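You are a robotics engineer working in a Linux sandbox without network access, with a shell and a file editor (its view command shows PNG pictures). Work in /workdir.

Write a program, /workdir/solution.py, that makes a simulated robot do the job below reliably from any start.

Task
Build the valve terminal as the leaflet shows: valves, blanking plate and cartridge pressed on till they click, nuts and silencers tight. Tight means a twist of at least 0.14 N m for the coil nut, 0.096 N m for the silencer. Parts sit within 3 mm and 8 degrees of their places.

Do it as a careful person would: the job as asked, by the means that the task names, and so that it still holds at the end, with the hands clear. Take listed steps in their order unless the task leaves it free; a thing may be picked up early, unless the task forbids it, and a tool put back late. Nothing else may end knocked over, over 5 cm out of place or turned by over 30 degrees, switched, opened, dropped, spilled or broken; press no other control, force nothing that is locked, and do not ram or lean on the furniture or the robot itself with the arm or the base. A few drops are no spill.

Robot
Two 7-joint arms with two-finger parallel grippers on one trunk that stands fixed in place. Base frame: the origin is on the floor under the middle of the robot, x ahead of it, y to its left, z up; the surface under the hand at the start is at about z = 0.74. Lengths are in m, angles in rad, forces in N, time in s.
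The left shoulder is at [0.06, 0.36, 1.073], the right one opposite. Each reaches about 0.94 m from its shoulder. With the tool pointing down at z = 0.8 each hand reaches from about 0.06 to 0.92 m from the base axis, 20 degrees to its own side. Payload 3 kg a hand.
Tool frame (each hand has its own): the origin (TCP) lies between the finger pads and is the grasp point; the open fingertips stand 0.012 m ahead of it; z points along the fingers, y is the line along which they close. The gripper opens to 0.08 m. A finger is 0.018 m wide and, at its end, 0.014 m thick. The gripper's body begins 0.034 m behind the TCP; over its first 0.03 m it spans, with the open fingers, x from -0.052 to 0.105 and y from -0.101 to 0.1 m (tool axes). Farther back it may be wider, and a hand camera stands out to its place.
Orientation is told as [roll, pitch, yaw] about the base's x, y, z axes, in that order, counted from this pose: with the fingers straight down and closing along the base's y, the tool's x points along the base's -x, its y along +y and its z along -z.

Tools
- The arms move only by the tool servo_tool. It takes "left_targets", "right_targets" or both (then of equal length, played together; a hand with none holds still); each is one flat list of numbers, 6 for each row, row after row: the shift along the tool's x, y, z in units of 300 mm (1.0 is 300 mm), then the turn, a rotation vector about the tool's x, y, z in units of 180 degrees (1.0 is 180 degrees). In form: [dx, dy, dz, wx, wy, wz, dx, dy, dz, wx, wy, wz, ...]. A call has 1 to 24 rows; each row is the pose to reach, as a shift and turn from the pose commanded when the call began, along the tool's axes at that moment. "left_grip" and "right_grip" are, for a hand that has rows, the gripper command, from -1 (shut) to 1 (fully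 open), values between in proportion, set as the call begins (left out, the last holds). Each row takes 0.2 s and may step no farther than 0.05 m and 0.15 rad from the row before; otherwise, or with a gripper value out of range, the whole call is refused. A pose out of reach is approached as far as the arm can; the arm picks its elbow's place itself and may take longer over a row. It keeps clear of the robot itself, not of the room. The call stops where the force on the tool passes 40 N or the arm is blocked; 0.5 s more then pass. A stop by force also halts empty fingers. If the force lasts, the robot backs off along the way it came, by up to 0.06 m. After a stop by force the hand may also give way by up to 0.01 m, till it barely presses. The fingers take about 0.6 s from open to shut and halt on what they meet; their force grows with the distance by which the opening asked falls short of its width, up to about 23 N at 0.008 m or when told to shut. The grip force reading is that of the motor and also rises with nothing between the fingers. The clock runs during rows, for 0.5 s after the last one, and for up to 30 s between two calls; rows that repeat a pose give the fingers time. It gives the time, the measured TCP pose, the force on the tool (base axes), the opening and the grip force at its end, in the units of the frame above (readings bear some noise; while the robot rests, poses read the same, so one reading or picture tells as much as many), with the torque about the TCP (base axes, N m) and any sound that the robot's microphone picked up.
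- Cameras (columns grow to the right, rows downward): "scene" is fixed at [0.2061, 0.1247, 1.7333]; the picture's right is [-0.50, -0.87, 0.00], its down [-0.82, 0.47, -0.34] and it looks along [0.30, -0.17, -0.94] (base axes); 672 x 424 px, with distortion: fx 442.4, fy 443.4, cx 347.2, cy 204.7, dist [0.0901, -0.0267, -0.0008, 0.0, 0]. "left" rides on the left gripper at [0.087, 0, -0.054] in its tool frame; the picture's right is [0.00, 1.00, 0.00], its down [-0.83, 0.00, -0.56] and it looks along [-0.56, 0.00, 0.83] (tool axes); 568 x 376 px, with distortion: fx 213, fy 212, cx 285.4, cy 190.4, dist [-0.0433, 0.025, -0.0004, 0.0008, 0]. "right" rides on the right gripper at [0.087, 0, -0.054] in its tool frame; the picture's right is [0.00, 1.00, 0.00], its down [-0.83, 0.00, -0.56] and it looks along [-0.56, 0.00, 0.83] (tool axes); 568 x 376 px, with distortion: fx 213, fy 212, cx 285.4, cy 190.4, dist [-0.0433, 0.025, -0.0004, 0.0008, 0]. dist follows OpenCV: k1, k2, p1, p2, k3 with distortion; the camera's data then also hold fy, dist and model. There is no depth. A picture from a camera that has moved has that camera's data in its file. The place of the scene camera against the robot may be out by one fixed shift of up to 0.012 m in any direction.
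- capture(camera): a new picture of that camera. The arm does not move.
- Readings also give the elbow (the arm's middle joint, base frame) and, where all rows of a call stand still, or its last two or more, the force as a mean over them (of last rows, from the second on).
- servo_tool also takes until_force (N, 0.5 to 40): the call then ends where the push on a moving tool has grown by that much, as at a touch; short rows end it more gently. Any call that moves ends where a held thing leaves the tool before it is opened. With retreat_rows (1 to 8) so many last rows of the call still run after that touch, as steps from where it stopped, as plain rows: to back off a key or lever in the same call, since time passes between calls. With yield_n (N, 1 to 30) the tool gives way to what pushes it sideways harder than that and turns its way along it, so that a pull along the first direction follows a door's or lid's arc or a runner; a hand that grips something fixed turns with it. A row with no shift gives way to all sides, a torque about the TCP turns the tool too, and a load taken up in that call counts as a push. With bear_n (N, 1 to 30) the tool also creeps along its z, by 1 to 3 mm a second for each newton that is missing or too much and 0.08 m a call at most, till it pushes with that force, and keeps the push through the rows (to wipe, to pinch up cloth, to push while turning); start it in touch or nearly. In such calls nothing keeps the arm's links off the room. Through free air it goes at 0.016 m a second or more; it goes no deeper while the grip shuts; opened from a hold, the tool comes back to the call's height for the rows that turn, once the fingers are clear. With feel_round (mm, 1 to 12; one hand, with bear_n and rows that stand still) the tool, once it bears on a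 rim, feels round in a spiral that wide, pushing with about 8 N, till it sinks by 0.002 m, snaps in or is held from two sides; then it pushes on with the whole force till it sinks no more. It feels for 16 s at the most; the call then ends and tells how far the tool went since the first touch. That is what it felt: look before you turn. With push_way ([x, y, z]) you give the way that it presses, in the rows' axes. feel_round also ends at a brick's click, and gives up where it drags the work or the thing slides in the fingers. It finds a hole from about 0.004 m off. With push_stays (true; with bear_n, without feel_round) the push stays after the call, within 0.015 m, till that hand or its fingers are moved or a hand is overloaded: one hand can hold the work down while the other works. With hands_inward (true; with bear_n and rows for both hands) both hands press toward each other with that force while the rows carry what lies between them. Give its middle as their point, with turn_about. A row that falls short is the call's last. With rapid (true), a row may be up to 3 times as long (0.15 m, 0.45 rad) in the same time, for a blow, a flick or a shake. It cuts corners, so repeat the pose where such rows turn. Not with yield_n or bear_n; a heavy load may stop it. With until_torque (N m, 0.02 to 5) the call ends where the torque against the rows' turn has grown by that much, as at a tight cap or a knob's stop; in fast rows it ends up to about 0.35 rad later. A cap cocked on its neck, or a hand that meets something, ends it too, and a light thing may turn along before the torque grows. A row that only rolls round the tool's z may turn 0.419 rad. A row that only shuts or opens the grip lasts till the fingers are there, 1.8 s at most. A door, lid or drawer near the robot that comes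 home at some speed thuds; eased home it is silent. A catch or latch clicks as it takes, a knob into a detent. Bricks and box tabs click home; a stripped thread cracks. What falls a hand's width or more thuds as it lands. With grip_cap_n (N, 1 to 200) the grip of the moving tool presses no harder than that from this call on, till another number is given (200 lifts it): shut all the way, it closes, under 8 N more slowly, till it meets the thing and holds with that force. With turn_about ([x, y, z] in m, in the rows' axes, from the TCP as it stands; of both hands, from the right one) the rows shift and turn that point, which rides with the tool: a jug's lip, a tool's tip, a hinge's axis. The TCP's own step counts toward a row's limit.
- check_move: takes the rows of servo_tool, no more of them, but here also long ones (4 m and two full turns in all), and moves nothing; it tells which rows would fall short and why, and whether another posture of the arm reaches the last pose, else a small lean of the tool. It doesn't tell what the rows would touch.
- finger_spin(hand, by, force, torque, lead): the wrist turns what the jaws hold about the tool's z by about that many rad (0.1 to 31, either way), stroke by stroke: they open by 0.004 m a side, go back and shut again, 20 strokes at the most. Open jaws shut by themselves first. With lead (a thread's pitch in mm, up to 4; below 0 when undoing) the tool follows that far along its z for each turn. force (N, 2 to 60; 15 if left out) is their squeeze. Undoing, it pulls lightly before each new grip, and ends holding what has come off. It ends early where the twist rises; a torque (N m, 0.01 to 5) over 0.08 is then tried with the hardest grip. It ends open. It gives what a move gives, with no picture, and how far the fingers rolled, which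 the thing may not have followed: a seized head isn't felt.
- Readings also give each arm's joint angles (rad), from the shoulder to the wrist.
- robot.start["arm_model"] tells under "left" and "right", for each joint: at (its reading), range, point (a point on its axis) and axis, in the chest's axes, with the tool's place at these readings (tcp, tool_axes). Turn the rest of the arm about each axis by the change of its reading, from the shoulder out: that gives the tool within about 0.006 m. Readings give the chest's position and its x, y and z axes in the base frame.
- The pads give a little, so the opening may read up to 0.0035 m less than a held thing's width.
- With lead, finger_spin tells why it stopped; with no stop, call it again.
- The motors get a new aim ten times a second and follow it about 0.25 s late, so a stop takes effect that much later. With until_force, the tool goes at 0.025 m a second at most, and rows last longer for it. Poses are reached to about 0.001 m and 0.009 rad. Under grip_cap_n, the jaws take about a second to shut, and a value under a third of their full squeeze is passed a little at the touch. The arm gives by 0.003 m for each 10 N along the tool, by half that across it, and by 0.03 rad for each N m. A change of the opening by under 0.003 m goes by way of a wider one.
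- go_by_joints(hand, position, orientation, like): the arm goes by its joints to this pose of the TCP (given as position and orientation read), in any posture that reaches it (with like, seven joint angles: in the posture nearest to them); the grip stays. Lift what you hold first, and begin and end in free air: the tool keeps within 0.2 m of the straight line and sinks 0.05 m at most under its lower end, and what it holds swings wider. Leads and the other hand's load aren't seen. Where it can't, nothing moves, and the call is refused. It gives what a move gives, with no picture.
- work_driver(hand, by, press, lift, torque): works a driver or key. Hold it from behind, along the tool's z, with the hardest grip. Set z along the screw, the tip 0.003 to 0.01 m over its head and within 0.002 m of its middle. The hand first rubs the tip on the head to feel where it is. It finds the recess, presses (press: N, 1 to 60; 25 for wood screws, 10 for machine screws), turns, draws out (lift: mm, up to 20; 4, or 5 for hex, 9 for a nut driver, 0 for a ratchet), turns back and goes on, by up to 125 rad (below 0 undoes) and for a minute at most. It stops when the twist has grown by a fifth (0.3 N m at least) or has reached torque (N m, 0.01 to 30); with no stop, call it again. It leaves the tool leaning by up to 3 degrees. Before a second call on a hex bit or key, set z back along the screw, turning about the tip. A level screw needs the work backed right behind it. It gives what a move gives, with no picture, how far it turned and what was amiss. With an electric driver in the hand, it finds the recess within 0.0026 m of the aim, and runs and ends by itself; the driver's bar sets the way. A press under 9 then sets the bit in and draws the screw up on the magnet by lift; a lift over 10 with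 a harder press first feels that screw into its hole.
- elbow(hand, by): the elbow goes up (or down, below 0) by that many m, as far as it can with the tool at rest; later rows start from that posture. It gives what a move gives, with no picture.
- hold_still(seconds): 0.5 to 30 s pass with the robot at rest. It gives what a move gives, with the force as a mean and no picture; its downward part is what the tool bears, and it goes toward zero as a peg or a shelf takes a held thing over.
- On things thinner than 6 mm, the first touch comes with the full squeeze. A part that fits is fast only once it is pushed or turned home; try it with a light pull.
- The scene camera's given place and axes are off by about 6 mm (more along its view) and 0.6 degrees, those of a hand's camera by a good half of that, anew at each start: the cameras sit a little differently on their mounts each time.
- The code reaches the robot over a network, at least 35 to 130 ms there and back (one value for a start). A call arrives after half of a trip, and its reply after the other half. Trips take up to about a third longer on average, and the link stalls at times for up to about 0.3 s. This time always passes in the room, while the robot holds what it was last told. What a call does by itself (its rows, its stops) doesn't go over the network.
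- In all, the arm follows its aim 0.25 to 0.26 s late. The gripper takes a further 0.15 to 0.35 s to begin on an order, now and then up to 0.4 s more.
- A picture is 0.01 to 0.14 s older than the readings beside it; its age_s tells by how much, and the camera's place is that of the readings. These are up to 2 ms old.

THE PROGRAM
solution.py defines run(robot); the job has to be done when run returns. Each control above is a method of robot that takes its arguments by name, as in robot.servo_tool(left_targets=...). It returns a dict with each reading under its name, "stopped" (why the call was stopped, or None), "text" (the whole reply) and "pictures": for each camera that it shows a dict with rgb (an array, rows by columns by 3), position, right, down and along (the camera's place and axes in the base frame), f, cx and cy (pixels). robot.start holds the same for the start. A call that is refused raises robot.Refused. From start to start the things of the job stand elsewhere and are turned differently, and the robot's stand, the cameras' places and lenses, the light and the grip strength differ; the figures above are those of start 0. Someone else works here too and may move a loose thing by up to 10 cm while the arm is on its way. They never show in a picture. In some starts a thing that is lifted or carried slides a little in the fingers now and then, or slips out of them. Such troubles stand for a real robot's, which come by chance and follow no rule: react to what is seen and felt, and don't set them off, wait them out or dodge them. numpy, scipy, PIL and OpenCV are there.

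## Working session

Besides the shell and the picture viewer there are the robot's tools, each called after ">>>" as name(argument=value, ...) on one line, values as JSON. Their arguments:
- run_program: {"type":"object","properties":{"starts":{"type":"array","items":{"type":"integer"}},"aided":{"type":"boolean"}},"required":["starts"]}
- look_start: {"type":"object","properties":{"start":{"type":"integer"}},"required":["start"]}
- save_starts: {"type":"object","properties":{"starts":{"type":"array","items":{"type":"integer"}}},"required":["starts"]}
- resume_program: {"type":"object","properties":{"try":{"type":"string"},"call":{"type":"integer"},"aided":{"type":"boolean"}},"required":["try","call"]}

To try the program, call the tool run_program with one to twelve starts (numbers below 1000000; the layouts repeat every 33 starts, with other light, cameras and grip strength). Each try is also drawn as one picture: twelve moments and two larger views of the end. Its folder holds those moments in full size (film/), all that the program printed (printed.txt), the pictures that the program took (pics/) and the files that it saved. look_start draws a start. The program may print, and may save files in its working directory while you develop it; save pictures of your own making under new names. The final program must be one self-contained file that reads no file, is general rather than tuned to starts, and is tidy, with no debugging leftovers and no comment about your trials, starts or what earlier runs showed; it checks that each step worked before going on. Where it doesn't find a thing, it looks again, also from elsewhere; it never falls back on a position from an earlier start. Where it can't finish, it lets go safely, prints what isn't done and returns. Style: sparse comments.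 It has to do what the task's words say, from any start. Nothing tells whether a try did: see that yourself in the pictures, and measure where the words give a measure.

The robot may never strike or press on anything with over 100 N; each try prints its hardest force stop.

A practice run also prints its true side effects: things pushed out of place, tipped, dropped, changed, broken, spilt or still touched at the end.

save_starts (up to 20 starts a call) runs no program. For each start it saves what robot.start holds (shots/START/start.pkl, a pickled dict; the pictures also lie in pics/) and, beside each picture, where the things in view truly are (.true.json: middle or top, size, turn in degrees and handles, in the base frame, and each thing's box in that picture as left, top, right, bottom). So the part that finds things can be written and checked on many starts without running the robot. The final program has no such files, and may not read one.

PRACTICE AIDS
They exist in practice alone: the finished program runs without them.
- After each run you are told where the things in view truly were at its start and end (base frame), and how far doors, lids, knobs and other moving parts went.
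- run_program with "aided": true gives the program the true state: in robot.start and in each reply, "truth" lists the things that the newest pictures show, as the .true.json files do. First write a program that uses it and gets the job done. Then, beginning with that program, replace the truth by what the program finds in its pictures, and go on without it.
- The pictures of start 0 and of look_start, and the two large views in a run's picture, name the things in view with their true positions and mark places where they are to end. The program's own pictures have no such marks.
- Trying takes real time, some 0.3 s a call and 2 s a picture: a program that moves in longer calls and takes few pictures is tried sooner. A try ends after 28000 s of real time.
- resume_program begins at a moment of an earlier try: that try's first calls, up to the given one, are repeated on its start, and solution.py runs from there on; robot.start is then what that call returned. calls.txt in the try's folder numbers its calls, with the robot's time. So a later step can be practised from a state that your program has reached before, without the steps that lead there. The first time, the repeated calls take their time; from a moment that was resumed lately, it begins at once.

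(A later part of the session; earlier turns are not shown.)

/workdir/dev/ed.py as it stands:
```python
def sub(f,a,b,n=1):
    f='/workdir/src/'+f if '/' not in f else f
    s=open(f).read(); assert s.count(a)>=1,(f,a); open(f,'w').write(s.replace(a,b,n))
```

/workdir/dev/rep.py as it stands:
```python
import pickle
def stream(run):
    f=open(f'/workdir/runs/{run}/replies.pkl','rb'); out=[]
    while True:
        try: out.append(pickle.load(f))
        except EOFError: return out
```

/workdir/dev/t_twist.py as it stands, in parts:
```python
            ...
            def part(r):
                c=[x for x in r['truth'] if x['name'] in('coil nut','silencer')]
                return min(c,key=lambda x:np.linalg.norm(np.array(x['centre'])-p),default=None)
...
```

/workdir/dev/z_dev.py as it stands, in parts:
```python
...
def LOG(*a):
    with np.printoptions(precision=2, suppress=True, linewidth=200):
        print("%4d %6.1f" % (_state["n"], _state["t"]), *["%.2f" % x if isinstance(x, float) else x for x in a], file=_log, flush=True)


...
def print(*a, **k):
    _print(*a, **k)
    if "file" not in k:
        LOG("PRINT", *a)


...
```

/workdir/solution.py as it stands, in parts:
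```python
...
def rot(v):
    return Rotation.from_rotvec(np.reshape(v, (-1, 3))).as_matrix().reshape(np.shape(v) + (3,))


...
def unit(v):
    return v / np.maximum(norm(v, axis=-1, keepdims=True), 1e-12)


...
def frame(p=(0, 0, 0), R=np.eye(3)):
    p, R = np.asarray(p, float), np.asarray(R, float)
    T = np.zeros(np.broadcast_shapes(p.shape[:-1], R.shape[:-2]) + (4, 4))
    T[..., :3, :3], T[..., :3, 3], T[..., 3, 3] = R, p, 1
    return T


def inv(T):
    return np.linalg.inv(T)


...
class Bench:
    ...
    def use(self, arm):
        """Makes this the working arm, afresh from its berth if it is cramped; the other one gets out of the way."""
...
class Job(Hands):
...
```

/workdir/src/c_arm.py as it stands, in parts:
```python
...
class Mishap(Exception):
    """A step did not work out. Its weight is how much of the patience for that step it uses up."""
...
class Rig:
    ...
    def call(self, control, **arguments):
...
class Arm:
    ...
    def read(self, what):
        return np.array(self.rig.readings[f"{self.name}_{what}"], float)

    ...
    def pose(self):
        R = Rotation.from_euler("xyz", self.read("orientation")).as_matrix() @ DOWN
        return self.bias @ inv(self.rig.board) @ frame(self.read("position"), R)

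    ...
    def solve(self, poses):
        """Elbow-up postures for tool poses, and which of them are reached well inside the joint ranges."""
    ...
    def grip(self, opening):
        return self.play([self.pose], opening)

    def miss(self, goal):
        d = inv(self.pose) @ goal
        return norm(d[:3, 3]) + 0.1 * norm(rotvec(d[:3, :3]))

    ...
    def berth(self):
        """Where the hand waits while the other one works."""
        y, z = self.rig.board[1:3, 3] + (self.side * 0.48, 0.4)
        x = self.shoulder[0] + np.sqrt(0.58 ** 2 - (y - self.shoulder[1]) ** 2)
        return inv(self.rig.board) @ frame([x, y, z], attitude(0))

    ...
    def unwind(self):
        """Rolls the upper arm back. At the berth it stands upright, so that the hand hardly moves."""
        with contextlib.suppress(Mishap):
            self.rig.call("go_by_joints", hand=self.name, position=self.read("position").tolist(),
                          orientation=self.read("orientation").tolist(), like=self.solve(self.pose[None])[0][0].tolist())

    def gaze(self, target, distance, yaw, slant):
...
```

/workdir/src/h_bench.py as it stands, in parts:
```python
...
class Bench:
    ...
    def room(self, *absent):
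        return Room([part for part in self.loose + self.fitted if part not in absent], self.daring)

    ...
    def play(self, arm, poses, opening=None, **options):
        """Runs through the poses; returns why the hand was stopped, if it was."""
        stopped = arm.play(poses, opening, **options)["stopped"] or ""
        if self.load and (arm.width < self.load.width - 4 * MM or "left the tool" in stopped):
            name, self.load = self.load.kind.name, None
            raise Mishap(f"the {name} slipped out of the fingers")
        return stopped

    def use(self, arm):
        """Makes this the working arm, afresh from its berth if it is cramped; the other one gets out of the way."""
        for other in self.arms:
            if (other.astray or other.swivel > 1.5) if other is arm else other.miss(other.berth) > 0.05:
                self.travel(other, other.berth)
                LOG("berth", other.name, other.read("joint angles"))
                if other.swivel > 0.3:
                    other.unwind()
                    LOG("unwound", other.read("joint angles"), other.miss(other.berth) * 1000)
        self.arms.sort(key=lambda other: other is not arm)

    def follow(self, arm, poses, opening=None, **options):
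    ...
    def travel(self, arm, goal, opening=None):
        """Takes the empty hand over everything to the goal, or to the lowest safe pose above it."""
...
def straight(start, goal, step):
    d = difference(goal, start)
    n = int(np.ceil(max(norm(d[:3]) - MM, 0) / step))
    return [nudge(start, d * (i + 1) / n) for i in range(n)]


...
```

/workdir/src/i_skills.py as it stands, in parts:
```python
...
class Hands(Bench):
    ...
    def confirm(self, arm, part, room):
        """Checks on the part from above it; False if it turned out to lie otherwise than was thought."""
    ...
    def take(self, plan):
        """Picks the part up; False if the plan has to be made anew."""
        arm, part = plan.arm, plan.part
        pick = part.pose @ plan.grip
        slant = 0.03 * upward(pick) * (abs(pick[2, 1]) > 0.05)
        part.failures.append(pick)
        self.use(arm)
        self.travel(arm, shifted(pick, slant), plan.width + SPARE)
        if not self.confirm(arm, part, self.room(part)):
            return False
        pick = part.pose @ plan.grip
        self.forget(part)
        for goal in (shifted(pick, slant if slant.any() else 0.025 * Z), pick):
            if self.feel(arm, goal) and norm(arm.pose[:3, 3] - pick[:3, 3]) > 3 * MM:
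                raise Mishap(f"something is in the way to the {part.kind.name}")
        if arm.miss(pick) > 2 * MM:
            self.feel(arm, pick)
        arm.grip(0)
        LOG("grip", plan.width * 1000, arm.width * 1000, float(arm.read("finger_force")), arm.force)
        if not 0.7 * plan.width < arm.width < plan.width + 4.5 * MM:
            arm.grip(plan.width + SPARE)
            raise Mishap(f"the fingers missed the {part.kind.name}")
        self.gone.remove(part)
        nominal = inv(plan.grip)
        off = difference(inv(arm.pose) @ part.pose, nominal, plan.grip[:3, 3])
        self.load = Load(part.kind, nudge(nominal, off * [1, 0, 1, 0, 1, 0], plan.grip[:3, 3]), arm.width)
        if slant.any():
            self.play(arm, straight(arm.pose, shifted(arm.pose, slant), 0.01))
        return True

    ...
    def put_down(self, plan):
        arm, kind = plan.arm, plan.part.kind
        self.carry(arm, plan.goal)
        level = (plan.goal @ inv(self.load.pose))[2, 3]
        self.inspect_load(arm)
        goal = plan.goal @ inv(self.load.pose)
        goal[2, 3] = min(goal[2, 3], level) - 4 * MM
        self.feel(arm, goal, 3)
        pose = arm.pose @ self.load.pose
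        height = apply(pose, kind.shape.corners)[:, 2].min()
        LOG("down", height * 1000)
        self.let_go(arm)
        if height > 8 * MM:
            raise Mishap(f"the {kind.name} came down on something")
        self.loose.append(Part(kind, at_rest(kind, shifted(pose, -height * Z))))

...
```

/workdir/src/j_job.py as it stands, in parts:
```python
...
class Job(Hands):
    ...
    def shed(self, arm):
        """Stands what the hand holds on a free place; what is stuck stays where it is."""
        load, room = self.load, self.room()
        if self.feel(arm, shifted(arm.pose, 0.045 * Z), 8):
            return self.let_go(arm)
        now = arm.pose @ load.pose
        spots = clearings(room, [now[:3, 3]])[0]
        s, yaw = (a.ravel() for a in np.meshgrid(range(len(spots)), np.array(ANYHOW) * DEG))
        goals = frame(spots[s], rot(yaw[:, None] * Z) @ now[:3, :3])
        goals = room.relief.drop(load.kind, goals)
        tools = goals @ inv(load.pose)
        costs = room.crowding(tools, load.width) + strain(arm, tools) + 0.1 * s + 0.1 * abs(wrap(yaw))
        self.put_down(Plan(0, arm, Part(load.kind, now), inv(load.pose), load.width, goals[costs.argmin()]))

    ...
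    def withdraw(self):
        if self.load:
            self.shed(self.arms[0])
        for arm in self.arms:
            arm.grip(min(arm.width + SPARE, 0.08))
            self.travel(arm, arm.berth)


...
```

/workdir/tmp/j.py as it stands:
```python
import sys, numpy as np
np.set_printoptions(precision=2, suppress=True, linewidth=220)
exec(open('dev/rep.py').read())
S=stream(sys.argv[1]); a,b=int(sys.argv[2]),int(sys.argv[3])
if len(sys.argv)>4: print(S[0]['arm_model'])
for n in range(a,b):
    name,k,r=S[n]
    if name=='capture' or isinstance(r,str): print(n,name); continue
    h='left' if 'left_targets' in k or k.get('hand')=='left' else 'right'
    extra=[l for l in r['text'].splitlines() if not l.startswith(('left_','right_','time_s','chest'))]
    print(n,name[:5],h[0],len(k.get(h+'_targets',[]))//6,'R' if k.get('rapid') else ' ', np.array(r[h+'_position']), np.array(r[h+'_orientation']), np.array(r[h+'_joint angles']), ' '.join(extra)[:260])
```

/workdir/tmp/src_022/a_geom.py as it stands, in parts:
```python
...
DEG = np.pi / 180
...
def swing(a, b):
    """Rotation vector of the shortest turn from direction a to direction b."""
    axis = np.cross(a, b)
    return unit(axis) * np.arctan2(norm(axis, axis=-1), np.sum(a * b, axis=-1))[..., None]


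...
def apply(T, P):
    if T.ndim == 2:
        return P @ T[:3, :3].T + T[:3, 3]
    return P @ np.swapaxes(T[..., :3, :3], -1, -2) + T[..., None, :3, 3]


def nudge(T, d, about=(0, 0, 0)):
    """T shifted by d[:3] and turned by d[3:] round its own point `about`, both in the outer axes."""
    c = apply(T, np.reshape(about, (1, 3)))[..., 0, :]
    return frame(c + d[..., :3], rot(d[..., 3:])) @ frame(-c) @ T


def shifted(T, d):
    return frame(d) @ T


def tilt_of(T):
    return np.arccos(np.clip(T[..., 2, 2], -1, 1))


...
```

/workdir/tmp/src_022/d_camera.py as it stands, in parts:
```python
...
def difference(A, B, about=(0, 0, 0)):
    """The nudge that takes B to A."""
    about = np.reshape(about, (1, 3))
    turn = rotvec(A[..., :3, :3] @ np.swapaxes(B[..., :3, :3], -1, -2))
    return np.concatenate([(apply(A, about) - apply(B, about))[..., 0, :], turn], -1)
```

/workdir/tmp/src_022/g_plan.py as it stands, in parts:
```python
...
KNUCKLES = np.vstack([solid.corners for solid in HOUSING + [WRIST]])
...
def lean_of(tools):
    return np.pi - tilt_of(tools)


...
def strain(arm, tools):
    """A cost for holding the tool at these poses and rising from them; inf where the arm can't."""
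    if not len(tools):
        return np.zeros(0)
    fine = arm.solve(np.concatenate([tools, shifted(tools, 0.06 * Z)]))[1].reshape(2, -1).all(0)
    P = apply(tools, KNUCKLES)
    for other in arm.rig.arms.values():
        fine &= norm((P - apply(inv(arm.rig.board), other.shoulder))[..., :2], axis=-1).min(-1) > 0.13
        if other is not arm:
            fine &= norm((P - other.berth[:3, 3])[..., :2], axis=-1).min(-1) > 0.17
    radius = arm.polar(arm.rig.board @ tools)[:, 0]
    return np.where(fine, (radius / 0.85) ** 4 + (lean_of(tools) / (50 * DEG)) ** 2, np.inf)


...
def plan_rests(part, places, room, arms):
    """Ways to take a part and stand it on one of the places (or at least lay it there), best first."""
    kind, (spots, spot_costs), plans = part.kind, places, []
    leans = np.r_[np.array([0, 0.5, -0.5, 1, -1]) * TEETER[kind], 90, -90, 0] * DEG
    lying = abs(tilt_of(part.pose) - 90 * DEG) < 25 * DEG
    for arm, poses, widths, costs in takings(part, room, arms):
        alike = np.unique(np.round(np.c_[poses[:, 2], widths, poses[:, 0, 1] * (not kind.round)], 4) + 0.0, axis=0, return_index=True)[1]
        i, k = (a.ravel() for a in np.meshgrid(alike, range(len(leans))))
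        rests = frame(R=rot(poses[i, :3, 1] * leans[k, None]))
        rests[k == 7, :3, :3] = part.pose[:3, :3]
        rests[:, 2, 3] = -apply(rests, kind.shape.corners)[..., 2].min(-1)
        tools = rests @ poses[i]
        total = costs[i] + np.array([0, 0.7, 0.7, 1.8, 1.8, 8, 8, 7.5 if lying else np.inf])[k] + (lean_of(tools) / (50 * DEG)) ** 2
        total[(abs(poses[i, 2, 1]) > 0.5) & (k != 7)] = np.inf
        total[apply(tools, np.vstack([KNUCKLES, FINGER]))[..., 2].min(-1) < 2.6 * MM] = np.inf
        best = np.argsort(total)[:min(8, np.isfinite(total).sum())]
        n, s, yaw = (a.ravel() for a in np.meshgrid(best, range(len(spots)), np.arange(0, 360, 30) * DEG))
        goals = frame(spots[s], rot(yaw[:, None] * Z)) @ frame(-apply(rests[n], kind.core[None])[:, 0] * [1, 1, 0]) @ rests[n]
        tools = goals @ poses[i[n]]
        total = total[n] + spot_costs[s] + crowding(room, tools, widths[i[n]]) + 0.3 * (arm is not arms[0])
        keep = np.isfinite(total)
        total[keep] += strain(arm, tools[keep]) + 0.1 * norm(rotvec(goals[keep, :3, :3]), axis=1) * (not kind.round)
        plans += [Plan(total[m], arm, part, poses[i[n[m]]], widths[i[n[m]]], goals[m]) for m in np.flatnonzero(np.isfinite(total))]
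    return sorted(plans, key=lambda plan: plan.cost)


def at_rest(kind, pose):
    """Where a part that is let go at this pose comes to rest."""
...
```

```bash
cd /workdir; cp -r src tmp/src_027; python3 - <<'E'
exec(open('dev/ed.py').read())
sub('src/g_plan.py',"np.array([0, 0.7, 0.7, 1.8, 1.8, 8, 8, 7.5 if lying else np.inf])","np.array([0, 0.7, 0.7, 1.8, 1.8, 13, 13, 12.5 if lying else np.inf])")
sub('src/g_plan.py','''    fine = arm.solve(np.concatenate([tools, shifted(tools, 0.06 * Z)]))[1].reshape(2, -1).all(0)
    P = apply(tools, KNUCKLES)
''','''    q, fine = arm.solve(np.concatenate([tools, shifted(tools, 0.06 * Z)]))
    q, fine, P = q[:len(tools)], fine.reshape(2, -1).all(0), apply(tools, KNUCKLES)
''')
sub('src/g_plan.py','''    return np.where(fine, (radius / 0.85) ** 4 + (lean_of(tools) / (50 * DEG)) ** 2, np.inf)
''','''    bent_back = (-q[:, 5] * np.cos(q[:, 4]) ** 3).clip(0)
    return np.where(fine, (radius / 0.85) ** 4 + (lean_of(tools) / (50 * DEG)) ** 2 + 8 * bent_back, np.inf)
''')
sub('src/i_skills.py','''        if not self.confirm(arm, part, self.room(part)):
            return False
''','''        if not self.confirm(arm, part, self.room(part)):
            part.failures.pop()
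            return False
''')
sub('src/i_skills.py','''        LOG("down", height * 1000)
''','''        LOG("down", height * 1000)
        if DEG < tilt_of(plan.goal) < 10 * DEG:
            # A slim part might topple: its foot stays put while the fingers draw its top back.
            self.play(arm, [shifted(arm.pose, 0.7 * difference(at_rest(kind, plan.goal), plan.goal, plan.grip[:3, 3])[:3])] * 2)
''')
sub('src/c_arm.py','''        """Rolls the upper arm back. At the berth it stands upright, so that the hand hardly moves."""
        with contextlib.suppress(Mishap):
            self.rig.call("go_by_joints", hand=self.name, position=self.read("position").tolist(),
                          orientation=self.read("orientation").tolist(), like=self.solve(self.pose[None])[0][0].tolist())
''','''        """Goes by the joints into the plain posture at the berth."""
        with contextlib.suppress(Mishap):
            self.rig.call("go_by_joints", hand=self.name, position=(self.rig.board @ self.berth)[:3, 3].tolist(),
                          orientation=[0, 0, 0], like=self.solve(self.berth[None])[0][0].tolist())
        self.astray = self.miss(self.berth) > 0.03
''')
sub('src/h_bench.py','''                self.travel(other, other.berth)
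                LOG("berth", other.name, other.read("joint angles"))
                if other.swivel > 0.3:
                    other.unwind()
                    LOG("unwound", other.read("joint angles"), other.miss(other.berth) * 1000)
        self.arms.sort(key=lambda other: other is not arm)
''','''                self.park(other)
        self.arms.sort(key=lambda other: other is not arm)

    def park(self, arm):
        """Takes the empty hand to its berth. An arm that is caught at a joint's end rises first, then goes by its joints."""
        try:
            self.travel(arm, arm.berth)
        except Mishap:
            self.play(arm, straight(arm.pose, shifted(arm.pose, max(0.01, 0.28 - arm.pose[2, 3]) * Z), 0.02))
        LOG("berth", arm.name, arm.read("joint angles"), arm.pose[:3, 3])
        if (arm.astray or arm.swivel > 0.3) and arm.pose[2, 3] > 0.2:
            arm.unwind()
            LOG("unwound", arm.read("joint angles"), arm.miss(arm.berth) * 1000)
        if arm.astray:
            raise Mishap(f"the {arm.name} hand did not get to its berth")
''')
sub('src/j_job.py','''            self.travel(arm, arm.berth)
''','''            self.park(arm)
''')
sub('src/j_job.py','''        now = arm.pose @ load.pose
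''','''        now = nudge(arm.pose, np.r_[0, 0, 0, swing(arm.pose[:3, 2], -Z) * arm.astray]) @ load.pose
''')
E
grep -n "def difference" -A8 src/*.py; cat dev/ed.py
```

```text
src/d_camera.py:110:def difference(A, B, about=(0, 0, 0)):
src/d_camera.py-111-    """The nudge that takes B to A."""
src/d_camera.py-112-    about = np.reshape(about, (1, 3))
src/d_camera.py-113-    turn = rotvec(A[..., :3, :3] @ np.swapaxes(B[..., :3, :3], -1, -2))
src/d_camera.py-114-    return np.concatenate([(apply(A, about) - apply(B, about))[..., 0, :], turn], -1)
def sub(f,a,b,n=1):
    f='/workdir/src/'+f if '/' not in f else f
    s=open(f).read(); assert s.count(a)>=1,(f,a); open(f,'w').write(s.replace(a,b,n))
```

```bash
cd /workdir; python3 - <<'E'
exec(open('dev/ed.py').read())
sub('i_skills.py',"DEG < tilt_of(plan.goal) < 10 * DEG","DEG < tilt_of(plan.goal) < 9 * DEG")
E
cat > dev/t_park.py <<'E'


def _run(robot):
    job = Job(robot)
    left, right = job.rig.arms["left"], job.rig.arms["right"]
    job.use(right)
    for p, o, q in (([0.37, -0.14, 0.92], [-0.04, -0.31, -0.27], [1.52, 0.22, -0.73, 2.31, 2.8, -0.5, -1.83]),
                    ([0.41, -0.17, 0.89], [-0.48, 0.8, 2.58], [2.61, 1.53, -1.1, 2.79, 2.44, 0.54, -3.27]),
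                    ([0.43, -0.19, 0.95], [0.01, -0.3, -0.22], [1.09, 0.14, -0.52, 2.25, 2.8, -0.5, -2.13])):
        try:
            job.rig.call("go_by_joints", hand="right", position=p, orientation=o, like=q)
            print("set", right.read("joint angles"))
            for _ in range(3):
                try:
                    job.park(right)
                    break
                except Mishap as m:
                    print(m, right.read("position"))
            print("parked", right.read("joint angles"), right.miss(right.berth))
        except Mishap as m:
            print(m)
E
cat src/*.py dev/z_dev.py dev/t_park.py > solution.py; python3 -m py_compile solution.py
```

```text
(no output)
```

>>> run_program(starts=[1025], aided=true)

```text
start 1025: the program ran to its end; ended at 45 s after 20 calls; force stops 0; side effects: none; picture: runs/028_start1025/film.png
truly, at the start (base frame, m): solenoid coil middle [0.449, -0.172, 0.764], turned 166.0 degrees; solenoid coil middle [0.33, -0.098, 0.762], turned -133.0 degrees; solenoid coil middle [0.534, -0.289, 0.764], turned -93.0 degrees; red valve middle [0.412, 0.083, 0.781], turned 98.0 degrees; yellow valve middle [0.38, -0.177, 0.781], turned -134.0 degrees; green valve middle [0.414, 0.024, 0.781], turned 5.0 degrees; coil nut middle [0.353, 0.073, 0.754], turned 142.0 degrees; coil nut middle [0.507, 0.116, 0.754], turned 156.0 degrees; coil nut middle [0.654, -0.164, 0.754], turned 84.0 degrees; blanking plate middle [0.587, 0.177, 0.756], turned 158.0 degrees; silencer middle [0.365, 0.158, 0.766], turned -86.0 degrees; silencer middle [0.654, -0.255, 0.766], turned -70.0 degrees; supply cartridge middle [0.665, -0.106, 0.763], turned -128.0 degrees; valve manifold middle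 [0.541, -0.09, 0.77], turned -90.0 degrees; valve kit board middle [0.506, -0.09, 0.748], turned -90.0 degrees; lab shirt middle [0.457, 0.391, 0.79]
truly, at the end (base frame, m): solenoid coil middle [0.449, -0.172, 0.764], turned 166.0 degrees; solenoid coil middle [0.33, -0.098, 0.762], turned -133.0 degrees; solenoid coil middle [0.534, -0.289, 0.764], turned -93.0 degrees; red valve middle [0.412, 0.083, 0.781], turned 98.0 degrees; yellow valve middle [0.38, -0.177, 0.781], turned -134.0 degrees; green valve middle [0.414, 0.024, 0.781], turned 5.0 degrees; coil nut middle [0.353, 0.073, 0.754], turned 142.0 degrees; coil nut middle [0.507, 0.116, 0.754], turned 156.0 degrees; coil nut middle [0.654, -0.164, 0.754], turned 84.0 degrees; blanking plate middle [0.587, 0.177, 0.756], turned 158.0 degrees; silencer middle [0.365, 0.158, 0.766], turned -86.0 degrees; silencer middle [0.654, -0.255, 0.766], turned -70.0 degrees; supply cartridge middle [0.665, -0.106, 0.763], turned -128.0 degrees; lab shirt middle [0.677, 0.392, 0.79]; folded lab shirt middle [0.505, -0.544, 0.769], turned -89.0 degrees; wash basket middle [0.571, 0.385, 0.77], turned 90.0 degrees
set [ 1.513  0.215 -0.71   2.313  2.857 -0.572 -1.806]
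the right hand did not get to its berth [ 0.384  -0.1519  0.9317]
the right hand did not get to its berth [ 0.4002 -0.1626  0.9417]
parked [-0.265  0.058 -0.112  1.801  0.003  1.281 -0.377] 0.0009377608612492459
set [ 2.655  1.543 -1.147  2.822  2.36   0.559 -3.222]
parked [-0.271  0.058 -0.105  1.799  0.005  1.286 -0.379] 0.0007354773458796465
set [ 0.946  0.106 -0.361  2.272  2.822 -0.569 -2.082]
parked [-0.173  0.056 -0.206  1.803  0.01   1.283 -0.382] 0.0015424009507567637
sim 45 s, cpu 2 s, 20 calls
```

```bash
cd /workdir; python3 tmp/j.py 028_start1025 1 21 | cut -c1-250
```

```text
1 servo l 7 R [0.64 0.39 1.15] [0. 0. 0.] [-0.02  0.06 -0.03  1.79  0.    1.29 -0.05] left joints allow a turn about the tool's z of: [3.491, -2.094]
2 go_by r 0   [ 0.37 -0.14  0.92] [-0.04 -0.31 -0.27] [ 1.51  0.21 -0.71  2.31  2.86 -0.57 -1.81] 
3 servo r 19 R [ 0.38 -0.15  0.92] [-0.03 -0.31 -0.26] [ 1.49  0.19 -0.71  2.31  2.85 -0.57 -1.84] right hand out of reach, approached as far as the arm can: row 3 (row 3: joint 5, 6 at its end (1 is at the shoulder); short by 0.021 m and 0.017 rad) 
4 servo r 17 R [ 0.38 -0.15  0.93] [-0.03 -0.31 -0.26] [ 1.46  0.19 -0.71  2.3   2.85 -0.58 -1.88] right hand out of reach, approached as far as the arm can: row 1 (row 1: joint 5, 6 at its end (1 is at the shoulder); short by 0.021 m and 0.017 rad) 
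5 servo r 5   [ 0.38 -0.15  0.93] [-0.02 -0.31 -0.26] [ 1.47  0.17 -0.71  2.31  2.83 -0.57 -1.86] right hand out of reach, approached as far as the arm can: row 1 (row 1: joint 5, 6 at its end (1 is at the shoulder); short by 0.016 m and 0.0 rad) rig
6 servo r 16 R [ 0.39 -0.16  0.94] [-0.02 -0.3  -0.25] [ 1.42  0.16 -0.7   2.3   2.85 -0.58 -1.93] right hand out of reach, approached as far as the arm can: row 1 (row 1: joint 5, 6 at its end (1 is at the shoulder); short by 0.023 m and 0.017 rad) 
7 servo r 17 R [ 0.4  -0.16  0.94] [-0.01 -0.31 -0.24] [ 1.4   0.15 -0.7   2.3   2.85 -0.57 -1.96] right hand out of reach, approached as far as the arm can: row 1 (row 1: joint 5, 6 at its end (1 is at the shoulder); short by 0.02 m and 0.017 rad) r
8 servo r 5   [ 0.4  -0.16  0.94] [ 0.   -0.31 -0.25] [ 1.4   0.14 -0.71  2.3   2.84 -0.57 -1.94] right hand out of reach, approached as far as the arm can: row 1 (row 1: joint 5, 6 at its end (1 is at the shoulder); short by 0.014 m and 0.0 rad) rig
9 servo r 16 R [ 0.41 -0.17  0.94] [ 0.   -0.31 -0.24] [ 1.37  0.14 -0.71  2.29  2.85 -0.57 -2.  ] right hand out of reach, approached as far as the arm can: row 1 (row 1: joint 5, 6 at its end (1 is at the shoulder); short by 0.023 m and 0.017 rad) 
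10 servo r 16 R [ 0.41 -0.18  0.95] [ 0.   -0.31 -0.24] [ 1.35  0.13 -0.71  2.29  2.85 -0.57 -2.03] right hand out of reach, approached as far as the arm can: row 1 (row 1: joint 5, 6 at its end (1 is at the shoulder); short by 0.02 m and 0.017 rad) 
11 servo r 4   [ 0.41 -0.18  0.95] [ 0.01 -0.32 -0.23] [ 1.35  0.12 -0.71  2.29  2.85 -0.57 -2.03] right hand out of reach, approached as far as the arm can: row 1 (row 1: joint 5, 6 at its end (1 is at the shoulder); short by 0.017 m and 0.0 rad) ri
12 go_by r 0   [ 0.6  -0.57  1.15] [-0. -0.  0.] [-0.27  0.06 -0.11  1.8   0.    1.28 -0.38] 
13 go_by r 0   [ 0.41 -0.17  0.89] [-0.48  0.8   2.58] [ 2.65  1.54 -1.15  2.82  2.36  0.56 -3.22] 
14 servo r 18 R [ 0.6  -0.57  1.15] [ 0.    0.01 -0.  ] [ 0.87  0.9  -1.76  1.72  0.87  1.63 -0.94] right joints allow a turn about the tool's z of: [3.142, -3.142]
15 go_by r 0   [ 0.6  -0.57  1.15] [0. 0. 0.] [-0.27  0.06 -0.1   1.8   0.01  1.29 -0.38] 
16 go_by r 0   [ 0.43 -0.19  0.95] [ 0.02 -0.3  -0.22] [ 0.95  0.11 -0.36  2.27  2.82 -0.57 -2.08] 
17 servo r 14 R [ 0.44 -0.2   0.95] [ 0.02 -0.3  -0.21] [ 0.91  0.11 -0.36  2.25  2.85 -0.57 -2.15] right hand out of reach, approached as far as the arm can: row 1 (row 1: joint 5, 6 at its end (1 is at the shoulder); short by 0.025 m and 0.035 rad)
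18 servo r 15 R [ 0.44 -0.2   0.96] [ 0.02 -0.31 -0.21] [ 0.89  0.1  -0.37  2.25  2.86 -0.57 -2.19] right hand out of reach, approached as far as the arm can: row 1 (row 1: joint 5, 6 at its end (1 is at the shoulder); short by 0.02 m and 0.017 rad) 
19 servo r 4   [ 0.44 -0.2   0.96] [ 0.02 -0.31 -0.2 ] [ 0.89  0.09 -0.37  2.25  2.86 -0.57 -2.2 ] right hand out of reach, approached as far as the arm can: row 1 (row 1: joint 5, 6 at its end (1 is at the shoulder); short by 0.015 m and 0.0 rad) ri
20 go_by r 0   [ 0.6  -0.57  1.15] [-0.  0.  0.] [-0.17  0.06 -0.21  1.8   0.01  1.28 -0.38] 
```

```bash
cd /workdir; python3 - <<'E'
exec(open('dev/ed.py').read())
sub('h_bench.py','''An arm that is caught at a joint's end rises first, then goes by its joints."""''','''An arm that is caught at a joint's end swings up whole, then goes by its joints."""''')
sub('h_bench.py','''            self.play(arm, straight(arm.pose, shifted(arm.pose, max(0.01, 0.28 - arm.pose[2, 3]) * Z), 0.02))
''','''            shoulder = apply(inv(self.rig.board), arm.shoulder)
            turns = np.arange(8)[:, None] * 0.05 * unit(np.cross(arm.pose[:3, 3] - shoulder, Z))
            arc = frame(shoulder, rot(turns)) @ frame(-shoulder) @ arm.pose
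            self.play(arm, arc[:1 + np.sum(arc[:, 2, 3] < 0.28)], until_force=8)
''')
sub('h_bench.py',"arm.pose[2, 3] > 0.2:","arm.pose[2, 3] > 0.25:")
E
cat src/*.py dev/z_dev.py dev/t_park.py > solution.py; python3 -m py_compile solution.py
```

```text
(no output)
```

>>> run_program(starts=[1025], aided=true)

```text
start 1025: the program ran to its end; ended at 51 s after 14 calls; force stops 0; side effects: none; picture: runs/029_start1025/film.png
truly, at the start (base frame, m): solenoid coil middle [0.449, -0.172, 0.764], turned 166.0 degrees; solenoid coil middle [0.33, -0.098, 0.762], turned -133.0 degrees; solenoid coil middle [0.534, -0.289, 0.764], turned -93.0 degrees; red valve middle [0.412, 0.083, 0.781], turned 98.0 degrees; yellow valve middle [0.38, -0.177, 0.781], turned -134.0 degrees; green valve middle [0.414, 0.024, 0.781], turned 5.0 degrees; coil nut middle [0.353, 0.073, 0.754], turned 142.0 degrees; coil nut middle [0.507, 0.116, 0.754], turned 156.0 degrees; coil nut middle [0.654, -0.164, 0.754], turned 84.0 degrees; blanking plate middle [0.587, 0.177, 0.756], turned 158.0 degrees; silencer middle [0.365, 0.158, 0.766], turned -86.0 degrees; silencer middle [0.654, -0.255, 0.766], turned -70.0 degrees; supply cartridge middle [0.665, -0.106, 0.763], turned -128.0 degrees; valve manifold middle [0.541, -0.09, 0.77], turned -90.0 degrees; valve kit board middle [0.506, -0.09, 0.748], turned -90.0 degrees; lab shirt middle [0.457, 0.391, 0.79]
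truly, at the end (base frame, m): solenoid coil middle [0.449, -0.172, 0.764], turned 166.0 degrees; solenoid coil middle [0.33, -0.098, 0.762], turned -133.0 degrees; solenoid coil middle [0.534, -0.289, 0.764], turned -93.0 degrees; red valve middle [0.412, 0.083, 0.781], turned 98.0 degrees; yellow valve middle [0.38, -0.177, 0.781], turned -134.0 degrees; green valve middle [0.414, 0.024, 0.781], turned 5.0 degrees; coil nut middle [0.353, 0.073, 0.754], turned 142.0 degrees; coil nut middle [0.507, 0.116, 0.754], turned 156.0 degrees; coil nut middle [0.654, -0.164, 0.754], turned 84.0 degrees; blanking plate middle [0.587, 0.177, 0.756], turned 158.0 degrees; silencer middle [0.365, 0.158, 0.766], turned -86.0 degrees; silencer middle [0.654, -0.255, 0.766], turned -70.0 degrees; supply cartridge middle [0.665, -0.106, 0.763], turned -128.0 degrees; lab shirt middle [0.677, 0.392, 0.79]; folded lab shirt middle [0.505, -0.544, 0.769], turned -89.0 degrees; wash basket middle [0.571, 0.385, 0.77], turned 90.0 degrees
set [ 1.494  0.211 -0.684  2.316  2.836 -0.571 -1.791]
parked [-0.286  0.056 -0.091  1.799  0.005  1.283 -0.382] 0.0013538949593890908
set [ 2.656  1.545 -1.152  2.824  2.34   0.567 -3.204]
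parked [-0.316  0.059 -0.061  1.794  0.007  1.29  -0.377] 0.0008692241516148308
set [ 1.065  0.117 -0.49   2.265  2.859 -0.574 -2.119]
parked [-0.127  0.061 -0.251  1.794  0.016  1.292 -0.38 ] 0.0008447732627964171
sim 51 s, cpu 2 s, 14 calls
```

```bash
cd /workdir; cat src/*.py dev/z_dev.py dev/t_stand.py > solution.py; python3 -m py_compile solution.py
```

```text
(no output)
```

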